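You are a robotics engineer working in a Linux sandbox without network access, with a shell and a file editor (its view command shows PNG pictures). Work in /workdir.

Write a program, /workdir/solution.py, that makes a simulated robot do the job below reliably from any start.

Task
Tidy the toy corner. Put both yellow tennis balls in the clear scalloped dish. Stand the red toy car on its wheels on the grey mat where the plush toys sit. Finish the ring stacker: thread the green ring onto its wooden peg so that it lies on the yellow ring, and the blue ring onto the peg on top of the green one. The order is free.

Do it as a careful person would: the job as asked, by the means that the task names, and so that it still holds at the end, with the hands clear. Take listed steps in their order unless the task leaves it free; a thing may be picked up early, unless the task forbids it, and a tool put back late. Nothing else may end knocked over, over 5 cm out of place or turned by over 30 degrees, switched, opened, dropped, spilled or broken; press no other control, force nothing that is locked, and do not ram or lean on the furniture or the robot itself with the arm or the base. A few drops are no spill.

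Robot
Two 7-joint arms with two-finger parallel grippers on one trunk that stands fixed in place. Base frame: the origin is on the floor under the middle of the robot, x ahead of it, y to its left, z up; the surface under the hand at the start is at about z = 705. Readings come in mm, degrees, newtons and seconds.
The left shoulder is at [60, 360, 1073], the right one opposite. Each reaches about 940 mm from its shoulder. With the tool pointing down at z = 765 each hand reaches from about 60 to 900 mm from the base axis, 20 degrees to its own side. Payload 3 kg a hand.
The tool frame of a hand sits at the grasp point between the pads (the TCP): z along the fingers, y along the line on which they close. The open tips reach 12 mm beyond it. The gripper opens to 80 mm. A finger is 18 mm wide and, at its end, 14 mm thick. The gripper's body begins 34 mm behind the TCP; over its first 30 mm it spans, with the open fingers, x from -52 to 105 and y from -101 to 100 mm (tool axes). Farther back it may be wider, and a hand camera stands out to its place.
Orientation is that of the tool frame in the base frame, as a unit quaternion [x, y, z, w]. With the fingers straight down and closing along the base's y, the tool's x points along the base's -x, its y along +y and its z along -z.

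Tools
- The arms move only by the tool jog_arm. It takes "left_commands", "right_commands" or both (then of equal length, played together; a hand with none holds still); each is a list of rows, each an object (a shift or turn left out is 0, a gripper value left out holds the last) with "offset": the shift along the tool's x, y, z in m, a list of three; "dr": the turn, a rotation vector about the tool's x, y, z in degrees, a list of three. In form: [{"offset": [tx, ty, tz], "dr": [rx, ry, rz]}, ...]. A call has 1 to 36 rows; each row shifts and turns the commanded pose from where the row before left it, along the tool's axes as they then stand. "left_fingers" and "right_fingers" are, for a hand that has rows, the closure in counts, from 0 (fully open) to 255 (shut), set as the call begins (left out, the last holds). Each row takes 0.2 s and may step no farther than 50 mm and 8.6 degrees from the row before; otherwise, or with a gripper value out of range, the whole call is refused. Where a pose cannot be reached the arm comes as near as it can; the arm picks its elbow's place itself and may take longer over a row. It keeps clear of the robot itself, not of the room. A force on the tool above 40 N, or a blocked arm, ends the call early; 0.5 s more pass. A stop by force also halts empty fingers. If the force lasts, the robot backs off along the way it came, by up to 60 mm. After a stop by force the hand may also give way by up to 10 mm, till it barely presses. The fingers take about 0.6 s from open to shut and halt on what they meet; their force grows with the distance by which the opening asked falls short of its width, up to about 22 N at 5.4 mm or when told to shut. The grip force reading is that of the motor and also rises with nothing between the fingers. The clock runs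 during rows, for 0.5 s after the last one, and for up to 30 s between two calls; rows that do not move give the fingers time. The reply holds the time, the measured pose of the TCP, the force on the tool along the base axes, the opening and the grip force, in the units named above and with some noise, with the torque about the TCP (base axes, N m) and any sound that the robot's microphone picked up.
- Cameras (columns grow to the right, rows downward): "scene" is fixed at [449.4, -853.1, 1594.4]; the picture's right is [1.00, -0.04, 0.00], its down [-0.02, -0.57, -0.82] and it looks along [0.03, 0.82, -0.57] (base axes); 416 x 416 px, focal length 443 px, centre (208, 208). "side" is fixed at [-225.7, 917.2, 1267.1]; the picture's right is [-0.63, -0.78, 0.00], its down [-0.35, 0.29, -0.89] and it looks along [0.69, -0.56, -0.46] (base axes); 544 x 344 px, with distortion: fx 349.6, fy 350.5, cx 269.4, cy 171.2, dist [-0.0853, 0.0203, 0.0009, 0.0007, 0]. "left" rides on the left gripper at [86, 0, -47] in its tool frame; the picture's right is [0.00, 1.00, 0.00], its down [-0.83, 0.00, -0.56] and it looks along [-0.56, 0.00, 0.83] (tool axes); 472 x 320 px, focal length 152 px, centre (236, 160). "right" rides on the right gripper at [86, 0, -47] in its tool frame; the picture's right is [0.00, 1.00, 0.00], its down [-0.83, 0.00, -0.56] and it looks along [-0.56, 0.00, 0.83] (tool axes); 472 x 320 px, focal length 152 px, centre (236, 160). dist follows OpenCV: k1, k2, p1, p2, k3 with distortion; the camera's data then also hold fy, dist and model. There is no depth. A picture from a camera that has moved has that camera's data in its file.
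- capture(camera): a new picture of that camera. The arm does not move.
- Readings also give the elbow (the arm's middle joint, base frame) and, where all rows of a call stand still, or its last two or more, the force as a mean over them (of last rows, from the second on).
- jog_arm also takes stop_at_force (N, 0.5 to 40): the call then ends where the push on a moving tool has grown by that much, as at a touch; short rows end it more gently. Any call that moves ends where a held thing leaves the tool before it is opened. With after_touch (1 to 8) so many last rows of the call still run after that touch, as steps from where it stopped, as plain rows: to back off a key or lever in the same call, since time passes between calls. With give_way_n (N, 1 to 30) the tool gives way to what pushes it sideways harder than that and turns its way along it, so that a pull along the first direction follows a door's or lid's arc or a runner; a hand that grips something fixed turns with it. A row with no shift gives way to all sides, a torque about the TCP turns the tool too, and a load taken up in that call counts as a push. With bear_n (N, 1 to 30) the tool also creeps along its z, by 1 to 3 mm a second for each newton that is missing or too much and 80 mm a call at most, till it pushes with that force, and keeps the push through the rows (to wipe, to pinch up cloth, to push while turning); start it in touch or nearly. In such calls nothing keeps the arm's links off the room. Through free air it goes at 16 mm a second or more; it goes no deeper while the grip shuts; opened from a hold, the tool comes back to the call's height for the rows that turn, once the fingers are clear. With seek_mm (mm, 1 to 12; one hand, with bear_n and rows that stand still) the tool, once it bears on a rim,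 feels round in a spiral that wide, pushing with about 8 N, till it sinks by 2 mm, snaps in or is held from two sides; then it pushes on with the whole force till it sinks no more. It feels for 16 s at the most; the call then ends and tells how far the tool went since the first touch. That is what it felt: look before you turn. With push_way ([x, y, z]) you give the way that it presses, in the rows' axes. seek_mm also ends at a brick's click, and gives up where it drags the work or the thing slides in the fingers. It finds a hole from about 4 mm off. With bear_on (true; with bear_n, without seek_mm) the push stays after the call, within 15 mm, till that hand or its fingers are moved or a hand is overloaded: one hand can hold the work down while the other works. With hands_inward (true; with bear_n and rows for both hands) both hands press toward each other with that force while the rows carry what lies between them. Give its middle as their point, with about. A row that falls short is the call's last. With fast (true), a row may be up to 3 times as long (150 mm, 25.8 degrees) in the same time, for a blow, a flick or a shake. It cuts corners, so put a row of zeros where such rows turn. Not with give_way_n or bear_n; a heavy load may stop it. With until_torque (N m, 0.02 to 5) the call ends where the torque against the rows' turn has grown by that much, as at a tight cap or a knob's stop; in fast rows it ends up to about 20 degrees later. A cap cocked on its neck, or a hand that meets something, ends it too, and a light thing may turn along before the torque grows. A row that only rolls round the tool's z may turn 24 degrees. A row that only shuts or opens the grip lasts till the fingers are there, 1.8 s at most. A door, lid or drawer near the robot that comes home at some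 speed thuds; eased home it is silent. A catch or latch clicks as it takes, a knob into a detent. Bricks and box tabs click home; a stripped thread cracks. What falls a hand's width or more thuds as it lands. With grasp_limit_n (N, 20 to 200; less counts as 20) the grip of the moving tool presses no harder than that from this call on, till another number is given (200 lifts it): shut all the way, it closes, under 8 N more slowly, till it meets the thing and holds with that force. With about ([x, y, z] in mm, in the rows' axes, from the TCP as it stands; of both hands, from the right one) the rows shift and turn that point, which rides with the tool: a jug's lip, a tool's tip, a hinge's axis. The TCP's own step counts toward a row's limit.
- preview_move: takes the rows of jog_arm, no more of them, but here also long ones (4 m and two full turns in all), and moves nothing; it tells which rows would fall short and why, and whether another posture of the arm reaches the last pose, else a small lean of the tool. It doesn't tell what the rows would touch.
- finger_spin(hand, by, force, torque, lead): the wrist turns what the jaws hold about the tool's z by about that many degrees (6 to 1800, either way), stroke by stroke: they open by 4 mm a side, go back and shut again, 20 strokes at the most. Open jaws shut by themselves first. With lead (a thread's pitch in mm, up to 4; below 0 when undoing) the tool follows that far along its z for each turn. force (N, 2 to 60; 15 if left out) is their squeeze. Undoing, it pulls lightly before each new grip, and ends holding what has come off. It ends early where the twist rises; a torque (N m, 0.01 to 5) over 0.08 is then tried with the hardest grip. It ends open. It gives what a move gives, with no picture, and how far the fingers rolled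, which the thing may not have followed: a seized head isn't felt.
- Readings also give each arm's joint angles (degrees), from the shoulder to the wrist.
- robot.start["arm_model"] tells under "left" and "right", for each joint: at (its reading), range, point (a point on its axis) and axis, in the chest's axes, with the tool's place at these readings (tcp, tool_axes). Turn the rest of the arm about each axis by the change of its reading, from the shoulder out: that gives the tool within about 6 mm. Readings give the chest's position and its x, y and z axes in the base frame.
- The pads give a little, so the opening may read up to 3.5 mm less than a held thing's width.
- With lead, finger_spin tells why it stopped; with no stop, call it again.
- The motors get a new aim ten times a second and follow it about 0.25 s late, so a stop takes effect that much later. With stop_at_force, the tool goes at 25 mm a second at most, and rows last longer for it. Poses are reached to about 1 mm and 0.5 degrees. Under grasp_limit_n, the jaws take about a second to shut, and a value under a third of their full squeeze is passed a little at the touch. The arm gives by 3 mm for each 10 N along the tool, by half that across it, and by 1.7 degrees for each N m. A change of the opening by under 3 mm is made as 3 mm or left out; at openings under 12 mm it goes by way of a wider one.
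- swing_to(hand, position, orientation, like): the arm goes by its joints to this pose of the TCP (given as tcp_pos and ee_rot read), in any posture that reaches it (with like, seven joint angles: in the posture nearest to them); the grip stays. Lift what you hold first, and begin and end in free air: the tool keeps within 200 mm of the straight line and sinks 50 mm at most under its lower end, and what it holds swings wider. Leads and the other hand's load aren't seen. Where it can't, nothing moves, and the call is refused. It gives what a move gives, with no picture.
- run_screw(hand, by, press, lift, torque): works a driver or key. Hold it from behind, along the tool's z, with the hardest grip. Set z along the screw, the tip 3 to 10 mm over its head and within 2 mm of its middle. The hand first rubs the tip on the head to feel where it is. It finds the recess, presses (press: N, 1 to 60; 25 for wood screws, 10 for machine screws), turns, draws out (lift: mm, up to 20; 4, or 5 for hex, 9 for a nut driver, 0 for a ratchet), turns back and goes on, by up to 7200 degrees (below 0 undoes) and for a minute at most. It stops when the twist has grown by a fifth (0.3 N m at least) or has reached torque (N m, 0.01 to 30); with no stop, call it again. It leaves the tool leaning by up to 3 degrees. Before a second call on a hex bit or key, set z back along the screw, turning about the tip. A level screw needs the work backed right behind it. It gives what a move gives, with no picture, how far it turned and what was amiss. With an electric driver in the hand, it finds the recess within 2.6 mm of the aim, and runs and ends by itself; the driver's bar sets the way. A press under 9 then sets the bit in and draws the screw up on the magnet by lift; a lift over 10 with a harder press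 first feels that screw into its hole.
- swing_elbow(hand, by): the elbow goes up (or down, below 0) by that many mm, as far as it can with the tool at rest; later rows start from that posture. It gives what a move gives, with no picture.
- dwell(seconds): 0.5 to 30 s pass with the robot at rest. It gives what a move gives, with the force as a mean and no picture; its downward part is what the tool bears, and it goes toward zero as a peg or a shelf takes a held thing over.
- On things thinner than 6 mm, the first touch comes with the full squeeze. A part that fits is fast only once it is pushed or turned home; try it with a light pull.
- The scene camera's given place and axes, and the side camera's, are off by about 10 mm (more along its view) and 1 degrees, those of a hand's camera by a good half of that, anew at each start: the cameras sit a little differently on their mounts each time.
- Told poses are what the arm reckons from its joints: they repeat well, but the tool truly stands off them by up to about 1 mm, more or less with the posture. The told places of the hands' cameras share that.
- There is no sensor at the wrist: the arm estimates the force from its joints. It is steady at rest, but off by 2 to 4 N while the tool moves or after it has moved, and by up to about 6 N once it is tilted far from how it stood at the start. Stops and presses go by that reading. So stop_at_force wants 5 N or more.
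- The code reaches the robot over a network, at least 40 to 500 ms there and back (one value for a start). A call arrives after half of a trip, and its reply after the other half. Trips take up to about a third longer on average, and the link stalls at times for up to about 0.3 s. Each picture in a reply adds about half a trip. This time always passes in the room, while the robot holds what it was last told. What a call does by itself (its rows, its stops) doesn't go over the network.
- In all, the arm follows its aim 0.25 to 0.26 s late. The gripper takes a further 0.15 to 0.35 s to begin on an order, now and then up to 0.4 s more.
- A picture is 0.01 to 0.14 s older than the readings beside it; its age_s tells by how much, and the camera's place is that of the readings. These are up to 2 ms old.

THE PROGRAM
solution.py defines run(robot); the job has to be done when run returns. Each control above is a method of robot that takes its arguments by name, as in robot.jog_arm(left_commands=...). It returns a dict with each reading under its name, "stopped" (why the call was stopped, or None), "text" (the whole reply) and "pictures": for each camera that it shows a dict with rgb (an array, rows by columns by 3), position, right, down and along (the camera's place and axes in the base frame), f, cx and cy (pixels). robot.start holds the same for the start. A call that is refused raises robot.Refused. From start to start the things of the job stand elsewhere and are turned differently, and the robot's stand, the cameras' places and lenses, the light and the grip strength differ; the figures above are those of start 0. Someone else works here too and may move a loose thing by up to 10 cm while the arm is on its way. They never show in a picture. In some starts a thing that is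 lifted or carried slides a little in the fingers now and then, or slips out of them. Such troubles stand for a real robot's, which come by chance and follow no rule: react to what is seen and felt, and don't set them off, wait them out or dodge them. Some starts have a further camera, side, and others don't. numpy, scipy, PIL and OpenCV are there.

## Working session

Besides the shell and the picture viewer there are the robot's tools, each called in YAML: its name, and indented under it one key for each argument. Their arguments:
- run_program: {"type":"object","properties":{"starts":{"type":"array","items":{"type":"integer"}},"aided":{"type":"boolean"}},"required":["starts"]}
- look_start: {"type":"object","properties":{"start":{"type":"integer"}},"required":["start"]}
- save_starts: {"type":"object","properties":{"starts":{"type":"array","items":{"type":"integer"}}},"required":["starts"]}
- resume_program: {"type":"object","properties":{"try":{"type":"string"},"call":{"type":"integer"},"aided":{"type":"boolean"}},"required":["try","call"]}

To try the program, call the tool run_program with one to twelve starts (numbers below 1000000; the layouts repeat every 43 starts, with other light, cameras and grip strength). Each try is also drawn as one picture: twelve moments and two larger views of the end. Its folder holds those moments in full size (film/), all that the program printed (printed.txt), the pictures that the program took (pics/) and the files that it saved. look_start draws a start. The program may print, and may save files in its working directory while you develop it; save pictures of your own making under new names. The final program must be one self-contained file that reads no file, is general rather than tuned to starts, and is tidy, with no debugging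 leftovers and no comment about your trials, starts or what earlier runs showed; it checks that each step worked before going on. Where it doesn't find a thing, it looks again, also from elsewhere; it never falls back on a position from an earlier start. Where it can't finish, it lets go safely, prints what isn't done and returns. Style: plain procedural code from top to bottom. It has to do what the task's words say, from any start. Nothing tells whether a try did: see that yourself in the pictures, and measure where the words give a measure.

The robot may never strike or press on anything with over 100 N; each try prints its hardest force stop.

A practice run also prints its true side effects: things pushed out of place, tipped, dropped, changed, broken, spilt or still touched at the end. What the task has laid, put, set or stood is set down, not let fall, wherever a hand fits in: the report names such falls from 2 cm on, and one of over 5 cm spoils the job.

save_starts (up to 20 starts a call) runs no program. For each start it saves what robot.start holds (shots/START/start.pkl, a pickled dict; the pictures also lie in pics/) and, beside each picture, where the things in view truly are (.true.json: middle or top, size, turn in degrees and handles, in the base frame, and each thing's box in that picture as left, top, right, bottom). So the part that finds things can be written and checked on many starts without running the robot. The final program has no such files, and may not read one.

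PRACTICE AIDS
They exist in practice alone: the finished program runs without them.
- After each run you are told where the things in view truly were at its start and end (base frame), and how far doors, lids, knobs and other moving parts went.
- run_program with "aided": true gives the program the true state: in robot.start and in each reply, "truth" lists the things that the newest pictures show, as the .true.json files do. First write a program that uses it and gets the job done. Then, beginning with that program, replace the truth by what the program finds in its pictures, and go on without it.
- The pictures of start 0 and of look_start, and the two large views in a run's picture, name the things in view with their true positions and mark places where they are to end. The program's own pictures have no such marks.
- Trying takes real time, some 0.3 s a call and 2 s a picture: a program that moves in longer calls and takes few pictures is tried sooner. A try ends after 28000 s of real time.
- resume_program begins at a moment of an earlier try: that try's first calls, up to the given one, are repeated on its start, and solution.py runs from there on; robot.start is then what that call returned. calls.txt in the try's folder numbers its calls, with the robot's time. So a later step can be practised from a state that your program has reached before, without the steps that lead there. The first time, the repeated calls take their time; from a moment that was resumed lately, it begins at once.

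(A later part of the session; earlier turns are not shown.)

```bash
cd /workdir && cat dev/parts/00_head.py dev/parts/30_room.py dev/parts/40_plan.py
```

```text
"""Tidy the toy corner: car onto the mat, green and blue ring onto the peg, both balls into the dish.

Lengths are in mm and angles in degrees, in the base frame. A hand pose is given by a heading and a
lean: the camera side of the hand faces the heading, and the fingers lean that way from the vertical.
"""
import cv2
import numpy as np
from scipy import ndimage
from scipy.spatial.distance import cdist
from scipy.spatial.transform import Rotation, Slerp

HANDS = ("left", "right")
OTHER = {"left": "right", "right": "left"}
UP = np.array([0.0, 0.0, 1.0])
TABLE = 705.0

BALL_RADIUS = 33.0
RING_RADIUS = {"green": 36.0, "blue": 30.0}
RING_THICKNESS = 18.0
RING_SEAT = {"green": TABLE + 79.0, "blue": TABLE + 97.0}
PEG_TOP = TABLE + 143.0
DISH_RIM, DISH_HEIGHT, DISH_FLOOR = 110.0, 29.0, 4.0
CAR_BODY = [(-60, 8), (-62, 14), (-62, 31), (-47, 34), (30, 34), (59, 31), (62, 20), (61, 8)]
CAR_CABIN = [(-47, 33), (-32, 59), (-27, 61), (9, 61), (15, 59), (32, 33)]
CAR_MIDDLE, CAR_WIDTH, CAR_TRACK, CAR_AXLE, CAR_WHEEL = 31.0, 38.0, 62.0, 36.0, 16.0

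# The room that each thing takes up: its height against the distance from its middle (for the car, its axis).
BULK = {"ball": [(0, 66), (17, 62), (28, 51), (34, 33)],
        "green": [(0, 18), (37, 18)],
        "blue": [(0, 18), (31, 18)],
        "stacker": [(0, 144), (10, 144), (11, 106), (31, 106), (49, 52), (61, 20)],
        "dish": [(0, 0), (72, 0), (73, 8), (102, 30), (114, 30)],
        "car": [(0, 62), (20, 62), (24, 35), (37, 33)]}

# The furniture, measured from the free corner of the mat, which lies in the corner of the room.
TABLE_FRONT, TABLE_LEFT, BACK_WALL, LEFT_WALL = -440.0, 400.0, 425.0, 520.0
CURTAIN, PLUSH_TOYS = (-55.0, 395.0), (250.0, 115.0)

# The fingers go in by ENTRY along themselves, from a pose HOVER higher up. The wrist lies WRIST behind the TCP.
ENTRY, HOVER, WRIST = 50.0, 100.0, 207.0
# A ring is threaded with the hand leaning so far that the peg passes in front of the palm.
RING_LEAN = 44.0
# How far a thing may sag in the fingers, beyond the usual margin, when it is carried over another.
SAG = {"car": 20.0, "green": 8.0, "blue": 8.0, "ball": 0.0}

# How much of a thing's outline has to be found in a picture for it to count as seen.
LEAST_QUALITY = {"mat": 0.3, "dish": 0.42, "stacker": 0.55, "car": 0.6, "ball": 0.45, "green": 0.45, "blue": 0.55}

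# The parts of the job in their order, each with what is printed if it stays undone.
JOBS = {"car": "the red car is not on the mat",
        "green": "the green ring is not on the peg",
        "blue": "the blue ring is not on the peg",
        "ball": "the two tennis balls are not both in the dish"}


# ---------------------------------------------------------------- geometry

def turn_z(angle):
    angle = np.radians(angle)
    c, s, o = np.cos(angle), np.sin(angle), np.zeros_like(angle)
    return np.stack([np.stack([c, -s, o], -1), np.stack([s, c, o], -1), np.stack([o, o, o + 1], -1)], -2)


def turn_by(vector):
    return Rotation.from_rotvec(vector).as_matrix()


def hand_rotation(heading, lean):
    lean = np.radians(lean)
    c, s, o = np.cos(lean), np.sin(lean), np.zeros_like(lean)
    return turn_z(heading) @ np.stack([np.stack([c, o, s], -1), np.stack([o, o - 1, o], -1),
                                       np.stack([s, o, -c], -1)], -2)


def cross_matrix(vectors):
    return np.cross(np.eye(3), vectors[..., None, :])


def heading_of(vector):
    return np.degrees(np.arctan2(vector[..., 1], vector[..., 0]))


def wrap(angle):
    return (angle + 180.0) % 360.0 - 180.0


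def angle_between(rot, other):
    return np.degrees(Rotation.from_matrix(rot.T @ other).magnitude())


def apart(a, b):
    return np.hypot(a[..., 0] - b[..., 0], a[..., 1] - b[..., 1])


def circle(count):
    angles = np.arange(count) * 2 * np.pi / count
    return np.column_stack([np.cos(angles), np.sin(angles)])


def grid(*axes):
    return np.stack(np.meshgrid(*axes, indexing="ij"), -1).astype(float)


def lathe(profile, count=48):
    return np.array([(r * c, r * s, z) for r, z in profile for c, s in circle(count)])


def extrude(profile, low, high):
    return np.array([(x, y, z - CAR_MIDDLE) for x, z in profile for y in (low, high)], float)


def ring_points(radius, height=0.0):
    half = RING_THICKNESS / 2
    angles = np.radians(np.linspace(-90, 90, 9))
    return lathe(zip(radius - half + half * np.cos(angles), height + half * np.sin(angles)))


def build_shapes():
    """Each shape is a list of convex coloured parts, and a list of plain parts that may hide them."""
    angles = np.radians(np.linspace(-90, 90, 21))
    wheels = [extrude(circle(14) * CAR_WHEEL + (x, CAR_WHEEL), y * CAR_WIDTH / 2, y * CAR_TRACK / 2)
              for x in (-CAR_AXLE, CAR_AXLE) for y in (-1, 1)]
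    return {"ball": ([lathe(BALL_RADIUS * np.column_stack([np.cos(angles), np.sin(angles)]), 40)], []),
            "green": ([ring_points(RING_RADIUS["green"])], []),
            "blue": ([ring_points(RING_RADIUS["blue"])], []),
            "stacker": ([ring_points(54, -18), ring_points(48, 0), ring_points(42, 18)],
                        [lathe([(11, 27), (11, 102)], 10)]),
            "car": ([extrude(part, -CAR_WIDTH / 2, CAR_WIDTH / 2) for part in (CAR_BODY, CAR_CABIN)], wheels)}


SHAPES = build_shapes()
MIDDLE_HEIGHT = {"ball": BALL_RADIUS, "green": RING_THICKNESS / 2, "blue": RING_THICKNESS / 2,
                 "stacker": 43.0, "car": CAR_MIDDLE, "dish": DISH_HEIGHT}

# The grids on which free space is worked out.
MAP_CELL = 4.0
MAP = grid(np.arange(-320, 1280, MAP_CELL), np.arange(-1000, 1040, MAP_CELL))
MAP_LEVELS = (8, 14, 19, 25, 31, 36, 44, 53, 63, 68, 80, 94, 107, 125, 146, 170, 280, 430, 2000)
MAP_RADII = np.array([12, 15, 19, 24, 30, 37, 47, 56, 66, 80, 96, 120])
VOXELS = grid(np.arange(200, 1160, 8), np.arange(-904, 1000, 8), TABLE + np.arange(12, 160, 12))


# ---------------------------------------------------------------- free space

def count_votes(world, view):
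    """Each voxel gets a vote for being free where bare table shows behind it, and against where it doesn't."""
    bare = (np.abs(view["red"]) < 0.17) & (view["blue"] > -0.24) & (view["blue"] < 0.32)
    useful = on_table(world, back_project(world, view, view["pixels"], TABLE)) & ~view["hidden"]
    things = real_things(world)
    for spot in world["anchors"]:
        kind = spot["track"]["kind"]
        if any(spot["track"] is thing for thing in things):
            radius, top = BULK[kind][-1][0] + (40 if kind == "car" else 6), max(height for _, height in BULK[kind])
            hull = lathe([(radius, 0), (radius, top / 2), (25 if kind == "stacker" else radius, top + 4)], 12)
            useful &= ~silhouette(world, view, [hull], spot["pos"] - MIDDLE_HEIGHT[kind] * UP, np.eye(3))
    verdict = np.where(useful, ndimage.binary_erosion(bare) + 2 * ~bare, 0).astype(np.uint8)
    origin = camera_pose(world, view)[0]
    near = (apart(VOXELS, origin) < 520) & (VOXELS[..., 2] < origin[2] - 40)
    pixels = project(world, view, VOXELS[near])
    votes = ndimage.map_coordinates(verdict, [pixels[:, 1], pixels[:, 0]], order=0)
    world["free votes"][near] += votes == 1
    world["full votes"][near] += votes == 2


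def clutter_heights(world):
    """A height map of the toys that are not part of the job: the full voxels that stand on the table."""
    while world["views"]:
        count_votes(world, world["views"].pop())
    full = (world["full votes"] >= 2) & (world["free votes"] <= 0.1 * world["full votes"])
    full = ndimage.binary_opening(full, np.ones((2, 2, 1)))
    for level in range(1, full.shape[2]):
        full[..., level] &= ndimage.binary_dilation(full[..., level - 1])
    heights = ndimage.maximum_filter((full * (VOXELS[..., 2] - TABLE + 10)).max(2), 3)
    cells = (MAP - VOXELS[0, 0, 0, :2]) / 8
    return ndimage.map_coordinates(heights, [cells[..., 0], cells[..., 1]], order=0)


def height_map(world, without):
    """The height above the table of everything in the room, but for the things named."""
    heights = clutter_heights(world)
    heights[MAP[..., 0] < 200] = 44
    for arm in world["arms"].values():
        heights[apart(MAP, arm["points"][0]) < 90] = 430
    if world["corner"] is not None:
        x, y = np.moveaxis(MAP - world["corner"][:2], -1, 0)
        heights[(x > PLUSH_TOYS[0]) & (y > PLUSH_TOYS[1])] = 280
        heights[(x > BACK_WALL) | (y > LEFT_WALL) | ((x > CURTAIN[0]) & (y > CURTAIN[1]))] = 2000
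    for thing in real_things(world):
        if not any(thing is other for other in without):
            offsets = MAP - thing["pos"][:2]
            if thing["kind"] == "car":
                axis = thing["rot"][:2, 0]
                offsets = offsets - np.clip(offsets @ axis, -32, 32)[..., None] * axis
            radii, tops = np.array(BULK[thing["kind"]], float).T
            foot = max(0.0, round(thing["pos"][2] - MIDDLE_HEIGHT[thing["kind"]] - TABLE - 0.4))
            heights = np.maximum(heights, np.interp(np.linalg.norm(offsets, axis=-1), radii, tops + foot, right=0))
    return heights


def floor_maps(world, *without):
    """For spheres of several sizes: how low their middles may go at each place. The table is left out."""
    heights = height_map(world, without)
    floors = np.zeros((len(MAP_RADII), *heights.shape), np.float32)
    for below, level in zip((0, *MAP_LEVELS), MAP_LEVELS):
        gaps = cv2.distanceTransform((heights <= below).astype(np.uint8), cv2.DIST_L2, 5) * MAP_CELL
        for floor, radius in zip(floors, MAP_RADII):
            near = gaps < radius
            floor[near] = np.maximum(floor[near], TABLE + level + np.sqrt(radius ** 2 - gaps[near] ** 2))
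    return floors


def lift_needed(floors, spheres, margin):
    """How far a body of spheres (x, y, z, radius) has to rise to keep the margin; below zero if it has room."""
    size = np.minimum(np.searchsorted(MAP_RADII, spheres[..., 3] + margin), len(MAP_RADII) - 1)
    cells = np.clip(np.round((spheres[..., :2] - MAP[0, 0]) / MAP_CELL), 0, np.array(MAP.shape[:2]) - 1).astype(int)
    return (floors[size, cells[..., 0], cells[..., 1]] - spheres[..., 2]).max(-1)


def tightness(floors, spheres):
    """A cost for little room round a body, infinite where it would touch something."""
    tight = [lift_needed(floors, spheres, margin) > 0 for margin in (2, 7, 14, 26)]
    return np.where(tight[0], np.inf, 4.0 * tight[1] + 2.0 * tight[2] + 0.7 * tight[3])


def place_spheres(spheres, pos, rot):
    centres = pos[..., None, :] + spheres[..., :3] @ np.swapaxes(rot, -1, -2)
    return np.concatenate([centres, np.broadcast_to(spheres[..., 3:], (*centres.shape[:-1], 1))], -1)


def hand_spheres(opening):
    """Spheres that cover the fingers, the palm, the camera and the wrist, in the tool frame."""
    fingers = [(0, side * (opening / 2 + out), z, radius)
               for side in (-1, 1) for out, z, radius in ((6, 4, 10), (9, -10, 11), (15, -25, 14))]
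    palm = [(x, y, -48, 16) for x in (-9, 9) for y in range(-88, 89, 22)]
    palm += [(0, y, -75, 32) for y in range(-70, 71, 35)]
    camera = [(-38, -12, -62, 20), (-38, 12, -62, 20), (94, 0, -66, 22), (60, 0, -82, 16), (30, 0, -95, 20)]
    wrist = [(0, 0, -120, 52), (0, 0, -165, 52), (0, 0, -207, 56), (0, 0, -245, 52)]
    return np.array(fingers + palm + camera + wrist, float)


def load_spheres(kind):
    """Spheres that cover a thing, round its middle."""
    if kind == "ball":
        return np.array([(0, 0, 0, BALL_RADIUS)])
    if kind == "car":
        return np.array([(x, y, -13, 21) for x in (-42, 0, 42) for y in (-12, 12)] + [(-9, 0, 10, 24)], float)
    return np.array([(0, 0, 2, 11)] + [(*spot, 2, 11) for spot in circle(12) * (RING_RADIUS[kind] - 10)], float)


# ---------------------------------------------------------------- the arms' joints

def make_arm(start, side):
    model, chest = start["arm_model"][side], np.array(start["chest position"], float)
    axes = np.array(model["axis"], float)
    return {"at": np.array(model["at"], float), "range": np.array(model["range"], float).T,
            "points": np.array(model["point"], float) + chest, "axes": axes / np.linalg.norm(axes, axis=1)[:, None],
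            "tcp": np.array(model["tcp"], float) + chest, "neighbour": np.zeros((1, 4)),
            "rot": Rotation.from_matrix(np.array(model["tool_axes"], float).T).as_matrix()}


def joints(world, side):
    return np.array(world["reading"][side + "_joint angles"], float)


def forward(arm, angles):
    """The tool's place and axes, and each joint's point and axis, for any number of postures."""
    turns = np.radians(angles - arm["at"])[..., None, None]
    spin = cross_matrix(arm["axes"])
    turns = np.eye(3) + np.sin(turns) * spin + (1 - np.cos(turns)) * (spin @ spin)
    rot, shift = np.broadcast_to(np.eye(3), (*angles.shape[:-1], 3, 3)), 0.0
    points, axes = [], []
    for joint, (point, axis) in enumerate(zip(arm["points"], arm["axes"])):
        points.append(rot @ point + shift)
        axes.append(rot @ axis)
        rot = rot @ turns[..., joint, :, :]
        shift = points[-1] - rot @ point
    return rot @ arm["tcp"] + shift, rot @ arm["rot"], np.stack(points, -2), np.stack(axes, -2)


def solve_joints(arm, pos, rot, angles, steps, settle=0):
    """Move each posture to its tool pose, in the first steps also untwisting the arm. Tells which ones got there."""
    for step in range(steps + 1):
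        tcp, tool, points, axes = forward(arm, angles)
        miss = np.hstack([(pos - tcp) / 300, Rotation.from_matrix(rot @ tool.swapaxes(1, 2)).as_rotvec()])
        if step == steps:
            return angles, np.linalg.norm(miss, axis=1) < 0.006
        slopes = np.concatenate([np.cross(axes, tcp[:, None] - points) / 300, axes], 2)
        damping = (0.05 * np.sum(miss ** 2, 1) + 1e-5)[:, None, None] * np.eye(6)
        inverse = slopes @ np.linalg.inv(slopes.swapaxes(1, 2) @ slopes + damping)
        change = inverse @ miss[..., None]
        if step < settle:
            low, high = arm["range"]
            ease = np.clip(angles, low + 25, high - 25) - angles - angles * (0, 0, 0.3, 0, 0.08, 0, 0)
            ease = np.radians(0.6 * ease)[..., None]
            change = change + ease - inverse @ (slopes.swapaxes(1, 2) @ ease)
        change = change[..., 0] * np.minimum(1, 0.4 / (np.abs(change).max(1) + 1e-9))
        angles = np.clip(angles + np.degrees(change), arm["range"][0] + 4, arm["range"][1] - 4)


def find_postures(arm, pos, rot):
    """Postures for tool poses, from several first guesses. Returns the index of each one's pose, and its angles."""
    wrists = np.array([(0, 50, roll) for roll in (-175, -110, -40, 30, 95)]
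                      + [(twist, 30, roll) for roll in (-120, 30) for twist in (-75, 75)])
    index = np.repeat(np.arange(len(pos)), len(wrists))
    base = heading_of(pos - 200 * rot[:, :, 2] - arm["points"][0]) * np.sign(arm["axes"][0, 2])
    guesses = np.column_stack([base[index], np.tile((25, 0, 100), (len(index), 1)), np.tile(wrists, (len(pos), 1))])
    angles, reached = solve_joints(arm, pos[index], rot[index], guesses, 36, settle=26)
< truncated lines 308-342 >
...rs[:, :3]) - others[:, 3]
    return (gaps.min(1).reshape(spheres.shape[:-1]) - spheres[..., 3]).min(-1)


def strain(arm, floors, angles):
    """A cost for postures near a joint's stop, at full stretch, twisted, or close to the room or the resting arm."""
    slack = np.minimum(angles - arm["range"][0], arm["range"][1] - angles)
    cost = (np.clip(1 - slack / 22, 0, 1) ** 2).sum(-1) * 6 + np.clip((55 - angles[..., 3]) / 25, 0, 2) ** 2 * 2
    cost += (np.abs(angles[..., 2]) / 70) ** 2 + (np.abs(angles[..., 4]) / 130) ** 2
    spheres = arm_spheres(arm, angles)
    height = (spheres[..., 2] - spheres[..., 3]).min(-1) - TABLE
    cost += 3.0 * (lift_needed(floors, spheres, 40) > 0) + np.clip(40 - height, 0, None) / 10
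    touching = (lift_needed(floors, spheres, 10) > 0) | (height < 8) | (least_gap(spheres, arm["neighbour"]) < 70)
    return np.where(touching, np.inf, cost)


# ---------------------------------------------------------------- planning

def make_grip(use, heading, lean, offset, widths, opening=80.0, skew=0.0, doubt=0.0):
    """A way to hold a thing, in the thing's own level axes. It serves to place it, to shift it or to drag it.

    Widths are the openings that show a good hold. With a skew the fingers come at the thing askance, and
    turn it by that much as they close. Doubt is the cost of a hold that is less sure than the usual ones.
    """
    return {"use": use, "rot": hand_rotation(float(heading + skew), float(lean)), "offset": np.array(offset, float),
            "widths": (np.min(widths) - 7, np.max(widths) + 4), "opening": opening, "skew": float(skew),
            "cost": doubt + (8 + abs(skew) / 6 if skew else 0)}


def drag_grips(end):
    """Holds on one end of the car: across its axle, on one wheel, or at the edge of reach on the tip of its body."""
    heading, low = 90 + 90 * end, CAR_WHEEL + 3.5 - CAR_MIDDLE
    grips = [make_grip("drag", heading, 46, (end * 70, 0, low + 7), (CAR_WIDTH, CAR_TRACK), doubt=14)]
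    for lean in (21, 30, 38, 46):
        grips += [make_grip("drag", heading, lean, (end * (CAR_AXLE + 4), 0, low), CAR_TRACK, skew=skew)
                  for skew in (0, -13, 13)]
        grips += [make_grip("drag", -90 * side, lean, (end * CAR_AXLE, side * 35, low), 2 * CAR_WHEEL, opening=55.0)
                  for side in (-1, 1)]
    return grips


def grips_for(kind):
    if kind == "ball":
        return [make_grip("place", heading, lean, -4 * hand_rotation(heading, lean)[:, 2], (35, 2 * BALL_RADIUS))
                for heading in range(0, 360, 15) for lean in (0, 15, 30, 45)]
    if kind in RING_SEAT:
        return [make_grip("place" if lean == RING_LEAN else "shift", heading, lean,
                          turn_z(heading) @ (-lean / 22, 0, 7.3), 2 * RING_RADIUS[kind])
                for lean, step in ((RING_LEAN, 10), (20, 20), (0, 20)) for heading in range(0, 360, step)]
    grips = [make_grip("place", heading, lean, turn_z(heading) @ (-3, 0, 7 + lean / 6), CAR_WIDTH)
             for heading in (0, 180) for lean in (0, 12, 24, 35, 43, 49)]
    grips += [make_grip("shift", heading, lean, turn_z(heading) @ (-3, 0, 10 + lean / 6), CAR_WIDTH, skew=skew)
              for heading in (0, 180) for lean in (24, 35, 43, 49) for skew in (-36, -27, -16, 16, 27, 36)]
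    return grips + drag_grips(-1) + drag_grips(1)


def grip_pose(thing, grip):
    return thing["pos"] + thing["rot"] @ grip["offset"], thing["rot"] @ grip["rot"]


def grasp_options(world, side, thing, grips, floors, haste):
    """Each grip and posture in which this arm can come down on the thing. Haste is the cost of a degree of travel."""
    arm = world["arms"][side]
    pos, rot = map(np.array, zip(*(grip_pose(thing, grip) for grip in grips)))
    hands = np.array([hand_spheres(grip["opening"]) for grip in grips])
    way = pos[:, None] - np.linspace(0, ENTRY, 4)[:, None] * rot[:, None, :, 2]
    tight = tightness(floors, place_spheres(hands[:, None], way, rot[:, None])).max(1)
    skews = np.array([grip["skew"] for grip in grips])
    turned = thing["rot"] @ turn_z(skews)
    loads = place_spheres(load_spheres(thing["kind"]), thing["pos"], turned)
    tight += np.where(skews == 0, 0, tightness(floors, loads)) + [grip["cost"] for grip in grips]
    rise = np.maximum(HOVER, lift_needed(floors, place_spheres(hands, way[:, -1], rot), 40))
    usable = np.flatnonzero(np.isfinite(tight) & (rise < 400) & (np.linalg.norm(pos - arm["points"][0], axis=1) < 950))
    if not len(usable):
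        return []
    index, angles = find_postures(arm, pos[usable], rot[usable])
    if not len(index):
        return []
    index = usable[index]
    way = np.hstack([way[index, ::3], way[index, -1:] + rise[index, None, None] * [[0.3], [0.65], [1.0]] * UP])
    postures, followed = trace(arm, angles, way, np.repeat(rot[index, None], way.shape[1], 1))
    swing = np.abs(postures[:, -1] - joints(world, side)).max(1)
    costs = tight[index] + strain(arm, floors, postures).max(1) + haste * swing
    return [{"grip": grips[i], "angles": posture[0], "hover": posture[-1], "cost": cost, "pos": pos[i], "rot": rot[i],
             "spheres": np.vstack([place_spheres(hands[i], pos[i], rot[i]), loads[i]]), "axis": turned[i, :, 0]}
            for i, posture, cost, good in zip(index, postures, costs, followed) if good and np.isfinite(cost)]


def make_target(use, floors, places, costs, above=18.0, back=0.0):
    """Places for a thing's middle. The carry ends so far above and behind the place; floors are for the hand there."""
    return {"use": use, "floors": floors, "places": places, "costs": costs, "above": above, "back": back}


def final_target(world, thing, floors):
    """Where the thing is to end."""
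    kind = thing["kind"]
    if kind == "car":
        offsets = grid(np.arange(95, 160, 10), np.arange(105, 330, 15), [TABLE + CAR_MIDDLE]).reshape(-1, 3)
        costs = np.clip(140 - offsets[:, 0], 0, None) / 25 + np.clip(150 - offsets[:, 1], 0, None) / 25
        return make_target("place", floors, world["corner"] * (1, 1, 0) + offsets, costs)
    if kind == "ball":
        radii, angles, gaps = grid((20, 36, 48, 58, 66), np.radians(np.arange(0, 360, 15)), (1, 6, 11)).reshape(-1, 3).T
        offsets = np.column_stack([radii * np.cos(angles), radii * np.sin(angles), gaps])
        places = world["things"]["dish"]["pos"] * (1, 1, 0) + (TABLE + DISH_FLOOR + BALL_RADIUS) * UP + offsets
        costs = np.abs(radii - 38) / 12 + gaps / 3
        for other in real_things(world):
            if other is not thing and other["kind"] != "dish":
                room = apart(places, other["pos"]) - BALL_RADIUS - BULK[other["kind"]][-1][0]
                costs = costs + np.clip(13 - room, 0, None) / 2 + 100 * (room < 2)
        return make_target("place", floors, places, costs, 38.0)
    stacker = world["things"]["stacker"]
    seat = stacker["pos"] * (1, 1, 0) + RING_SEAT[kind] * UP
    floors = floor_maps(world, thing, stacker, world["things"].get("green"))
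    return make_target("place", floors, seat[None], np.zeros(1), PEG_TOP + 24 - seat[2], 80.0)


def spare_target(world, thing, floors, use, wish):
    """Free places on the table where the thing can be put down and taken anew, the nearer to the wish the better."""
    height = TABLE + MIDDLE_HEIGHT[thing["kind"]]
    places = grid(np.arange(330, 930, 15), np.arange(-700, 800, 15), [height]).reshape(-1, 3)
    places = places[on_table(world, places, 110)]
    if "dish" in world["things"]:
        places = places[apart(places, world["things"]["dish"]["pos"]) > DISH_RIM]
    tight = [lift_needed(floors, np.column_stack([places, np.full(len(places), radius)])[:, None], 0) > 0
             for radius in (55, 80, 120)]
    costs = 100 * tight[0] + 3 * tight[1] + 1.5 * tight[2]
    if use == "drag":
        return make_target(use, floors, places, costs + np.clip(apart(places, wish) - 90, 0, None) / 30)
    return dict(make_target(use, floors, places, costs + apart(places, wish) / 50), taker=nearest_arm(world, wish))


def nearest_arm(world, place):
    return min(world["arms"].values(), key=lambda arm: apart(arm["points"][0], place))


def stretch_to_lift(arm, places, axes):
    """How far from the shoulder the wrist has to go to take a car that stands so by its body."""
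    toward = places - arm["points"][0]
    outward = axes * np.sign(np.sum(axes * toward, 1, keepdims=True))
    return np.linalg.norm(toward - 150 * outward + 160 * UP, axis=1)


def draw(world, costs, count):
    odds = np.exp(-(costs - costs.min()) / 2.5) + 0.02 * (costs < costs.min() + 20)
    return world["dice"].choice(len(costs), count, p=odds / odds.sum())


def plan_carry(world, side, thing, options, target, floors):
    """The cheapest of many paths on which the hand, from one of the options, brings the thing over a place."""
    arm, dice, middle, count, steps = world["arms"][side], world["dice"], thing["pos"], 4000, 33
    start_costs = np.array([option["cost"] for option in options])
    start, goal = draw(world, start_costs, count), draw(world, target["costs"], count)
    turn = np.round(dice.uniform(-1, 1, count) * dice.choice((0, 45, 110, 200), count, p=(0.1, 0.25, 0.35, 0.3)))
    bow = dice.choice((0, -0.15, 0.15, -0.35, 0.35), count, p=(0.5, 0.125, 0.125, 0.125, 0.125))
    pos, rot, angles, spheres, axes = (np.array([option[key] for option in options])
                                       for key in ("pos", "rot", "angles", "spheres", "axis"))
    again = (dice.random(count) < 0.02) & ("aim" in thing)
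    if again.any():
        place, heading = thing["aim"]
        goal[again] = np.linalg.norm(target["places"] - dice.normal(place, 5, (again.sum(), 1, 3)), axis=2).argmin(1)
        turn[again] = wrap(dice.normal(heading, 4, again.sum()) - heading_of(rot[start[again], :, 0]))
    spheres = spheres - (*middle, 0)
    ends = place_spheres(spheres[start], target["places"][goal], turn_z(turn))
    costs = start_costs[start] + target["costs"][goal] + np.abs(turn) / 70 + 2 * np.abs(bow)
    costs += tightness(target["floors"], ends[:, :-1] if thing["kind"] == "ball" else ends)
    costs += apart(target["places"][goal], middle) / 250
    dragged = target["use"] == "drag"
    if thing["kind"] == "car" and target["use"] != "place":
        axes = (turn_z(turn) @ axes[start, :, None])[..., 0]
        costs += np.clip(stretch_to_lift(target.get("taker", arm), target["places"][goal], axes) - 610, 0, None) / 10
    wrists = target["places"][goal] + (turn_z(turn) @ (pos - WRIST * rot[:, :, 2] - middle)[start, :, None])[..., 0]
    stretch = np.clip(np.linalg.norm(wrists - arm["points"][0], axis=1) - 740, 0, None) / 6
    kept = np.argsort(costs + stretch + dice.uniform(0, 6, count) - 20 * again)[:500]
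    kept = kept[costs[kept] < 90]
    if not len(kept):
        return None
    start, places, turn, bow, costs = start[kept], target["places"][goal[kept]], turn[kept], bow[kept], costs[kept]
    pos, rot, angles = pos[start], rot[start], angles[start]

    share = np.linspace(0, 1, steps)
    turns = turn_z(turn[:, None] * share)
    ahead = turn_z(heading_of(rot[:, :, 0]) + turn)[:, :, 0]
    chord = (places - target["back"] * ahead - middle) * (1, 1, 0)
    bulge = bow[:, None] * np.cross(UP, chord)
    path = middle + share[:, None] * chord[:, None] + np.sin(np.pi * share)[:, None] * bulge[:, None]
    bodies = place_spheres(spheres[start, None], path, turns)
    if dragged:
        costs += tightness(floors, bodies[:, 2:]).max(1)
    else:
        lowest = TABLE + MIDDLE_HEIGHT[thing["kind"]] + 18
        lift = np.maximum(lift_needed(floors, bodies - (0, 0, SAG[thing["kind"]], 0), 14), lowest - middle[2])
        lift[:, 0] = np.maximum(lift[:, 0], 0)
        lift[:, -1] = np.maximum(lift[:, -1], places[:, 2] + target["above"] - middle[2])
        stride = np.maximum(np.linalg.norm(chord, axis=1), 40) / (steps - 1)
        spread = np.maximum(np.abs(np.subtract.outer(np.arange(steps), np.arange(steps))) - 1, 0)
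        lift = (lift[:, None] - 1.5 * stride[:, None, None] * spread).max(2)
        path = path + np.minimum(lift, 400)[..., None] * UP
        costs += np.where(lift.max(1) < 350, (path[..., 2] - lowest).mean(1) * (stride * steps + 100) / 7000, np.inf)
        costs += (path[..., 2].max(1) - places[:, 2] - target["above"]) / 10
    costs += np.where(on_table(world, path[:, 4:], 40).all(1), 0, 10)

    rots = turns @ rot[:, None]
    path = path + (turns @ (pos - middle)[:, None, :, None])[..., 0]
    over = path[:, -1] + target["back"] * ahead
    down = places + (turns[:, -1] @ (pos - middle)[..., None])[..., 0]
    last = np.stack([over, (over + down) / 2, down, down - ENTRY * rots[:, -1, :, 2]], 1)
    way, way_rots = np.hstack([path[:, ::2], last]), np.hstack([rots[:, ::2], rots[:, [-1] * 4]])
    postures, followed = trace(arm, angles, way, way_rots)
    costs = np.where(followed, costs + strain(arm, floors, postures).max(1), np.inf)
    best = costs.argmin()
    if not np.isfinite(costs[best]):
        return None
    return {"side": side, "option": options[start[best]], "cost": costs[best], "place": places[best],
            "path": list(zip(path[best], rots[best]))}


def choose_plan(thing, plans):
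    """The cheapest plan. Later plans for the thing try its end again."""
    plan = min(filter(None, plans), key=lambda plan: plan["cost"], default=None)
    if plan is not None:
        thing["aim"] = plan["place"], heading_of(plan["path"][-1][1][:, 0])
    return plan


def plan_pick(world, thing, haste):
    """How to take the thing: straight to where it belongs if an arm can do that, else to a handier place."""
    floors = floor_maps(world, thing)
    final = final_target(world, thing, floors)
    options = {side: grasp_options(world, side, thing, grips_for(thing["kind"]), floors, haste) for side in HANDS}
    plans = []
    for use, serving, extra in (("place", ("place",), 0), ("shift", ("place", "shift"), 12 + 8 * thing["shifts"]),
                                ("drag", ("drag",), 15 + 30 * thing["shifts"])):
        for side in 3 * HANDS:
            usable = [option for option in options[side] if option["grip"]["use"] in serving]
            if not usable or any(plan["cost"] < extra + min(option["cost"] for option in usable) + 3 for plan in plans):
                continue
            wish = thing["pos"] if use == "drag" else final["places"][final["costs"].argmin()]
            wish = wish + world["dice"].normal(0, 10 + 25 * thing["shifts"], 3)
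            target = final if use == "place" else spare_target(world, thing, floors, use, wish)
            plan = plan_carry(world, side, thing, usable, target, floors)
            if plan is not None:
                plans.append(dict(plan, cost=plan["cost"] + extra, use=use, wish=wish))
    return choose_plan(thing, plans)


def in_dish(world, ball):
    return "dish" in world["things"] and apart(ball["pos"], world["things"]["dish"]["pos"]) < DISH_RIM - 25
```

```bash
cd /workdir && cat dev/parts/50_move.py dev/parts/60_jobs.py
```

```text
# ---------------------------------------------------------------- moving

def send(world, tool, **arguments):
    """Make a call and keep its readings. Returns why it ended early, or None."""
    robot, load = world["robot"], world["load"]
    try:
        world["reading"] = getattr(robot, tool)(**arguments)
    except robot.Refused as refusal:
        return str(refusal) or "refused"
    stopped = world["reading"]["stopped"]
    if stopped and "left the tool" in stopped:
        world["reading"] = robot.dwell(seconds=0.8)
    if load is not None:
        pos, rot = hand_pose(world, load["side"])
        load["thing"].update(pos=pos + rot @ load["pos"], rot=rot @ load["rot"])
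    return stopped


def set_fingers(world, side, opening):
    if abs(world["reading"][side + "_width"] - opening) > 2:
        send(world, "jog_arm", **{side + "_commands": [{}], side + "_fingers": round(255 * (1 - opening / 80))})


def glide(world, side, poses, stride=16.0, **options):
    """Move the tool evenly along straight pieces through the poses. Tells whether it got to the end."""
    positions, rots = map(np.array, zip(hand_pose(world, side), *poses))
    turns = np.degrees(Rotation.from_matrix(rots[:-1].swapaxes(1, 2) @ rots[1:]).magnitude())
    shifts = np.linalg.norm(np.diff(positions, axis=0), axis=1)
    times = np.r_[0, np.cumsum(np.maximum(shifts / stride, turns / 5) + 1e-4)]
    ticks = np.linspace(0, times[-1], int(times[-1]) + 2)[1:]
    positions = np.column_stack([np.interp(ticks, times, axis) for axis in positions.T])
    points = list(zip(positions, Slerp(times, Rotation.from_matrix(rots))(ticks).as_matrix()))
    while points:
        part, points = [hand_pose(world, side)] + points[:36], points[36:]
        rows = [{"offset": ((end - start) @ before / 1000).tolist(),
                 "dr": Rotation.from_matrix(before.T @ after).as_rotvec(degrees=True).tolist()}
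                for (start, before), (end, after) in zip(part, part[1:])]
        stopped = send(world, "jog_arm", **{side + "_commands": rows}, **options)
        pos, rot = hand_pose(world, side)
        if stopped or np.linalg.norm(pos - part[-1][0]) > 6 or angle_between(rot, part[-1][1]) > 3:
            return False
    return True


def back_away(world, side, rise=HOVER):
    """Draw the fingers back along themselves, then lift the hand."""
    pos, rot = hand_pose(world, side)
    back = pos - ENTRY * rot[:, 2]
    return glide(world, side, [(back, rot), (back + rise * UP, rot)])


def plan_route(world, side, goal):
    """Postures that lead the empty hand to the goal, clear of the room and of the other arm."""
    arm, dice, start, count = world["arms"][side], world["dice"], joints(world, side), 240
    ends = np.array([start, goal])
    pos, rot, _, _ = forward(arm, ends)
    raised = solve_joints(arm, np.column_stack([pos[:, :2], np.maximum(pos[:, 2], TABLE + 290)]), rot, ends, 12)[0]
    inner = np.where(dice.random((count, 1, 1)) < 0.5, ends, raised)
    middle = inner.mean(1) + dice.normal(0, 1, (count, 7)) * dice.choice((0, 10, 25, 45), (count, 1))
    middle = np.clip(middle, arm["range"][0] + 15, arm["range"][1] - 15)
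    routes = np.stack([np.tile(start, (count, 1)), inner[:, 0], middle, inner[:, 1], np.tile(goal, (count, 1))], 1)
    moves = np.diff(routes, axis=1)
    postures = routes[:, :-1, None] + np.linspace(0.1, 1, 10)[:, None] * moves[:, :, None]
    spheres, floors = body_spheres(arm, postures), floor_maps(world)
    height = (spheres[..., 2] - spheres[..., 3]).min(-1) - TABLE
    gap = least_gap(spheres, body_spheres(world["arms"][OTHER[side]], joints(world, OTHER[side])))
    risk = sum(weight * ((lift_needed(floors, spheres, margin) > 0) | (height < margin + 15) | (gap < margin))
               for margin, weight in ((6, 400), (25, 8), (50, 2)))
    lengths = np.linalg.norm(moves, axis=2)
    costs = ((1 + risk.mean(2)) * lengths).sum(1)
    best = costs.argmin()
    if (risk[best] * (lengths[best] > 1)[:, None] >= 400).sum() > 2:
        return None
    straight = np.allclose(routes[best, 2], inner[best].mean(0))
    return [posture for index, posture in enumerate(routes[best]) if not (straight and index == 2)]


def travel(world, side, goal):
    """Swing the arm to a posture, in legs that are short enough to stay on the planned way."""
    route = plan_route(world, side, goal)
    if route is None:
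        return False
    for start, end in zip(route, route[1:]):
        legs = int(np.ceil(np.abs(end - start).max() / 65 - 0.01))
        for leg in range(legs):
            angles = start + (end - start) * (leg + 1) / legs
            pos, rot, _, _ = forward(world["arms"][side], angles)
            stopped = send(world, "swing_to", hand=side, position=pos.tolist(),
                           orientation=Rotation.from_matrix(rot).as_quat().tolist(), like=angles.tolist())
            if stopped or np.abs(joints(world, side) - angles).max() > 50:
                return False
    return True


def choose_rest_postures(world):
    """Each arm waits high up in front of its own shoulder, away from the wall."""
    wall = hand_pose(world, "left")[0][1] + 210 if world["corner"] is None else world["corner"][1] + LEFT_WALL
    for side, y in (("left", min(480.0, wall - 210)), ("right", -500.0)):
        arm = world["arms"][side]
        _, angles = find_postures(arm, np.array([[360.0, y, TABLE + 390]]), hand_rotation(180.0, 0.0)[None])
        arm["rest"] = angles[np.abs(angles[:, [2, 4, 6]]).sum(1).argmin()]
        world["arms"][OTHER[side]]["neighbour"] = body_spheres(arm, arm["rest"])


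def park(world, side):
    arm = world["arms"][side]
    if np.linalg.norm(hand_pose(world, side)[0] - forward(arm, arm["rest"])[0]) < 40:
        return True
    return travel(world, side, arm["rest"]) or travel(world, side, arm["rest"])


# ---------------------------------------------------------------- looking

def see_ring(world, view):
    """Measure where the held ring sits in the fingers."""
    load = world["load"]
    ring, (pos, rot) = load["thing"], hand_pose(world, load["side"])
    fits = [fit_outline(world, view, ring["kind"], ring["pos"] + rot @ slide, ring["rot"], (8.0, 8.0, 8.0))
            for slide in grid((0, -8, 8), [0], (0, -8, 8)).reshape(-1, 3)]
    fit = max(filter(None, fits), key=lambda fit: fit["quality"], default=None)
    if fit is not None and fit["quality"] > 0.5:
        load["pos"], ring["pos"] = (fit["pos"] - pos) @ rot, fit["pos"]


def look(world, camera):
    view = make_view(world, camera, world["robot"].capture(camera=camera)["pictures"][camera])
    if world["load"] is not None:
        thing = world["load"]["thing"]
        if camera == world["load"]["side"] and thing["kind"] in RING_SEAT:
            see_ring(world, view)
        held = silhouette(world, view, sum(SHAPES[thing["kind"]], []), thing["pos"], thing["rot"])
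        view["hidden"] |= ndimage.binary_dilation(held, iterations=6)
    study(world, view)
    return view


def look_at(world, spot, sides=HANDS, heading=None, distance=330.0):
    """Bring a hand's camera over a spot of the table and take a picture."""
    headings, leans, slants = grid(np.arange(0, 360, 30), (34, 12), (0, 1)).reshape(-1, 3).T
    rot, floors, choices = hand_rotation(headings, leans), floor_maps(world), []
    wish = world["dice"].uniform(0, 360) if heading is None else heading
    for side in sides:
        arm = world["arms"][side]
        inward = (arm["points"][0] - spot) * (1, 1, 0) / apart(arm["points"][0], spot)
        pos = np.r_[spot[:2], TABLE + distance] + 150 * slants[:, None] * inward - rot @ (86, 0, -47)
        index, angles = find_postures(arm, pos, rot)
        costs = strain(arm, floors, angles) + 3 * slants[index] + np.abs(wrap(headings[index] - wish)) / 25
        costs += np.abs(angles - joints(world, side)).max(1) / 100
        costs += np.where(lift_needed(floors, body_spheres(arm, angles), 35) > 0, np.inf, 0)
        choices += [(cost, side, posture) for cost, posture in zip(costs, angles) if np.isfinite(cost)]
    for _, side, posture in sorted(choices, key=lambda choice: choice[0])[:2]:
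        if park(world, OTHER[side]) and travel(world, side, posture):
            return look(world, side)
    return None


def survey(world):
    """Look over the table with both hands, from several headings, which also calibrates their cameras."""
    pictures = world["robot"].start["pictures"]
    for camera in sorted(pictures, key=lambda camera: camera not in HANDS):
        study(world, make_view(world, camera, pictures[camera]))
    for side, stops in (("right", ((500, -500, 270), (650, -380, 180), (480, -260, 90))),
                        ("left", ((500, -250, 270), (660, -30, 180), (480, 150, 90)))):
        for x, y, heading in stops:
            choose_rest_postures(world)
            y += 200 if world["corner"] is None else world["corner"][1]
            look_at(world, np.array([x, min(y, 120) if side == "right" else max(y, -120), TABLE]), [side], heading)
    choose_rest_postures(world)


def search(world, kind, count=1):
    """Look over the whole table, nearest to the last mishap first, till enough things of the kind are known."""
    spots = grid((330, 560, 790), np.arange(-750, 900, 240), [TABLE]).reshape(-1, 3)
    spots = spots[on_table(world, spots)]
    spots = spots[np.argsort(apart(spots, world["mishap"]))]
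    for spot in [world["mishap"], *spots[:14]]:
        if sum(track["kind"] == kind for track in world["tracks"]) >= count:
            return True
        look_at(world, spot)
        look(world, "scene")
    return False


def forget(world, thing):
    world["tracks"] = [track for track in world["tracks"] if track is not thing]
    world["mishap"] = thing["pos"]
    rank_tracks(world)


def check_on(world, thing):
    """Look at the thing from near by, twice if need be. If it isn't there, forget it."""
    for distance in (270.0, 340.0):
        if not thing["checked"]:
            look_at(world, thing["pos"], distance=distance)
    if not thing["checked"]:
        forget(world, thing)


# ---------------------------------------------------------------- handling

def approach(world, thing):
    """Bring a hand over the thing, planning anew after each look till the plan fits where the hand is."""
    looked = None
    for haste in (0.01, 0.08, 0.08, 0.08):
        plan = plan_pick(world, thing, haste)
        if plan is None:
            look_at(world, thing["pos"])
            return None
        side, hover = plan["side"], plan["option"]["hover"]
        pos, rot, _, _ = forward(world["arms"][side], hover)
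        near = np.abs(joints(world, side) - hover).max() < 35 and apart(pos, hand_pose(world, side)[0]) < 40
        if looked == side and near:
            return plan if glide(world, side, [(pos, rot)]) else None
        set_fingers(world, side, 80)
        if not (park(world, OTHER[side]) and travel(world, side, hover)):
            continue
        if look(world, side) is not thing["view"]:
            thing["checked"] = False
            return None
        looked = side
    return None


def grasp(world, thing, plan):
    """Come down to the thing, look once more, and close the fingers on it. Tells whether it is held."""
    side, option = plan["side"], plan["option"]
    grip = option["grip"]
    set_fingers(world, side, grip["opening"])
    arrived = glide(world, side, [(option["pos"] - ENTRY * option["rot"][:, 2], option["rot"])], 5.0, stop_at_force=8)
    seen = arrived and look(world, side) is thing["view"]
    pos, rot = grip_pose(thing, grip)
    if not seen or np.linalg.norm(pos - option["pos"]) > 12 or angle_between(rot, option["rot"]) > 12:
        glide(world, side, [forward(world["arms"][side], option["hover"])[:2]])
        return False
    glide(world, side, [(pos - 0.8 * ENTRY * rot[:, 2], rot), (pos, rot)], 5.0, stop_at_force=6)
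    if np.linalg.norm(hand_pose(world, side)[0] - pos) < 4:
        set_fingers(world, side, 0)
        if grip["widths"][0] < world["reading"][side + "_width"] < grip["widths"][1]:
            tcp, tool = hand_pose(world, side)
            thing["rot"] = thing["rot"] @ turn_z(grip["skew"])
            world["load"] = {"side": side, "thing": thing, "grip": grip,
                             "pos": (pos - tcp) @ tool * (1, 0, 1) - thing["rot"] @ grip["offset"] @ rot,
                             "rot": rot.T @ thing["rot"]}
            return True
    set_fingers(world, side, grip["opening"])
    back_away(world, side)
    thing["checked"] = False
    return False


def holding(world):
    load = world["load"]
    return world["reading"][load["side"] + "_width"] > load["grip"]["widths"][0] - 6


def carry(world, use, wish):
    """Bring the held thing over its target and look at both. Returns the place to lower it to, or None."""
    load = world["load"]
    side, thing, place, paused = load["side"], load["thing"], None, False
    for _ in range(7):
        floors = floor_maps(world, thing)
        target = final_target(world, thing, floors) if use == "place" else spare_target(world, thing, floors, use, wish)
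        if place is not None:
            costs = target["costs"] + np.linalg.norm(target["places"] - place, axis=1) / 2
            nearest = target["places"][costs.argmin()]
            if apart(nearest, place) < 20:
                return nearest
        pos, rot = hand_pose(world, side)
        spheres = np.vstack([place_spheres(hand_spheres(load["grip"]["opening"]), pos, rot),
                             place_spheres(load_spheres(thing["kind"]), thing["pos"], thing["rot"])])
        option = {"angles": joints(world, side), "cost": 0.0, "pos": pos, "rot": rot, "spheres": spheres,
                  "axis": thing["rot"][:, 0]}
        plan = choose_plan(thing, [plan_carry(world, side, thing, [option], target, floors) for _ in range(2)])
        if plan is None:
            return None
        far = [pose for pose in plan["path"] if apart(pose[0], plan["path"][-1][0]) > 170]
        pause = use == "place" and len(far) > 8 and not paused
        arrived = glide(world, side, far if pause else plan["path"], 8.0 if use == "drag" else 16.0)
        if not holding(world):
            return None
        if use == "drag":
            return thing["pos"]
        paused = paused or pause
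        look(world, "scene" if pause else side)
        place = plan["place"] if arrived and not pause else None
    return None


def centre_over(world, place):
    side, thing = world["load"]["side"], world["load"]["thing"]
    pos, rot = hand_pose(world, side)
    if apart(place, thing["pos"]) > 1.0 and holding(world):
        glide(world, side, [(pos + (place - thing["pos"]) * (1, 1, 0), rot)], 12.0)


def lower(world, place):
    """Centre the held thing over the place and lower it till it bears there. If it doesn't, lift it again."""
    side, thing = world["load"]["side"], world["load"]["thing"]
    is_ring, is_soft = thing["kind"] in RING_SEAT, thing["kind"] == "ball"
    centre_over(world, place)
    if is_ring and holding(world):
        look(world, side)
        centre_over(world, place)
    pos, rot = hand_pose(world, side)
    bottom = pos + place - (0 if is_soft else 14) * UP - thing["pos"]
    for allowance in (5, 18 if is_ring else 24):
        if not holding(world) or (glide(world, side, [(bottom, rot)], 4.0, stop_at_force=5.5) and not is_soft):
            break
        if holding(world) and thing["pos"][2] < place[2] + allowance:
            return True
    if holding(world):
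        glide(world, side, [(pos, rot)], 10.0)
    return False


def let_go(world, rest=None):
    """Open the fingers, take the hand away and look at what has become of the thing."""
    load = world["load"]
    side, thing, dropped = load["side"], load["thing"], not holding(world)
    world["load"] = None
    rest = float(rest_height(world, thing["kind"], thing["pos"])) if rest is None else rest
    anchor_anew(world, thing, np.r_[thing["pos"][:2], rest], rest)
    heading = heading_of(thing["rot"][:, 0]) if thing["kind"] == "car" else 0.0
    thing.update(rot=turn_z(heading), checked=False, close=None)
    set_fingers(world, side, load["grip"]["opening"])
    back_away(world, side)
    if dropped:
        send(world, "dwell", seconds=2.0)
    look(world, side)


def move_thing(world, thing):
    """Take the thing and put it where it belongs, or on the way there. Failing that, set it down elsewhere."""
    plan = approach(world, thing)
    if plan is None or not grasp(world, thing, plan):
        return
    thing["shifts"] = 0 if plan["use"] == "place" else thing["shifts"] + 1
    for attempt in range(3 if plan["use"] == "drag" else 6):
        use, wish = (plan["use"], plan["wish"]) if attempt < 3 else ("shift", thing["pos"])
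        place = carry(world, use, wish)
        if place is not None and (use == "drag" or lower(world, place)):
            return let_go(world, RING_SEAT.get(thing["kind"]) if use == "place" else None)
        if not holding(world):
            return let_go(world)
    pos, rot = hand_pose(world, plan["side"])
    glide(world, plan["side"], [(np.r_[pos[:2], TABLE + 10], rot)], 4.0, stop_at_force=5.5)
    let_go(world)


# ---------------------------------------------------------------- the job

def in_place(world, thing):
    kind = thing["kind"]
    if kind == "ball":
        return in_dish(world, thing)
    if kind == "car":
        return world["corner"] is not None and (thing["pos"] - world["corner"])[:2].min() > 80
    stacker = world["things"].get("stacker")
    seated = abs(thing["pos"][2] - RING_SEAT[kind]) < 8
    return seated and stacker is not None and apart(thing["pos"], stacker["pos"]) < 15


def things_of(world, kind):
    return world["balls"] if kind == "ball" else [world["things"][kind]] if kind in world["things"] else []


def is_done(world, kind):
    """Whether the things of a kind have been seen where they belong. A seated blue ring hides the green one."""
    if kind == "green" and any(in_place(world, ring) for ring in things_of(world, "blue")):
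        return True
    things = things_of(world, kind)
    return len(things) == 1 + (kind == "ball") and all(thing["checked"] and in_place(world, thing) for thing in things)


def work_on(world, kind):
    """Take the next step of one part of the job: find what is missing, check what is unsure, or move a thing."""
    home = {"car": "mat", "ball": "dish"}.get(kind, "stacker")
    if not search(world, home):
        return
    things = [thing for thing in things_of(world, kind) if not (thing["checked"] and in_place(world, thing))]
    if not things:
        search(world, kind, 1 + (kind == "ball"))
    elif not things[0]["checked"]:
        check_on(world, things[0])
    elif home != "mat" and not world["things"][home]["checked"]:
        check_on(world, world["things"][home])
    else:
        move_thing(world, things[world["dice"].integers(len(things))])


def make_world(robot):
    start = robot.start
    return {"robot": robot, "reading": start, "arms": {side: make_arm(start, side) for side in HANDS}, "load": None,
            "mounts": {camera: np.zeros(6) for camera in start["pictures"]}, "wood": {}, "anchors": [], "sightings": [],
            "tracks": [], "things": {}, "balls": [], "corner": None, "mishap": np.array([560.0, 0.0, TABLE]),
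            "views": [], "free votes": np.zeros(VOXELS.shape[:-1], int), "full votes": np.zeros(VOXELS.shape[:-1], int),
            "dice": np.random.default_rng(0)}


def run(robot):
    """Work through the parts of the job, setting aside one that stalls; then look at everything once more."""
    world = make_world(robot)
    survey(world)
    steps, reviewed = dict.fromkeys(JOBS, 0), False
    while True:
        waiting = [kind for kind in JOBS if not is_done(world, kind) and steps[kind] < 16
                   and (kind != "blue" or is_done(world, "green"))]
        if waiting:
            kind = min(waiting, key=lambda kind: steps[kind] // 4)
            steps[kind] += 1
            work_on(world, kind)
        elif not reviewed:
            reviewed = True
            for thing in real_things(world):
                thing["checked"] = False
        else:
            break
    for side in HANDS:
        park(world, side)
    for kind, complaint in JOBS.items():
        if not is_done(world, kind):
            print("Not done:", complaint)
```

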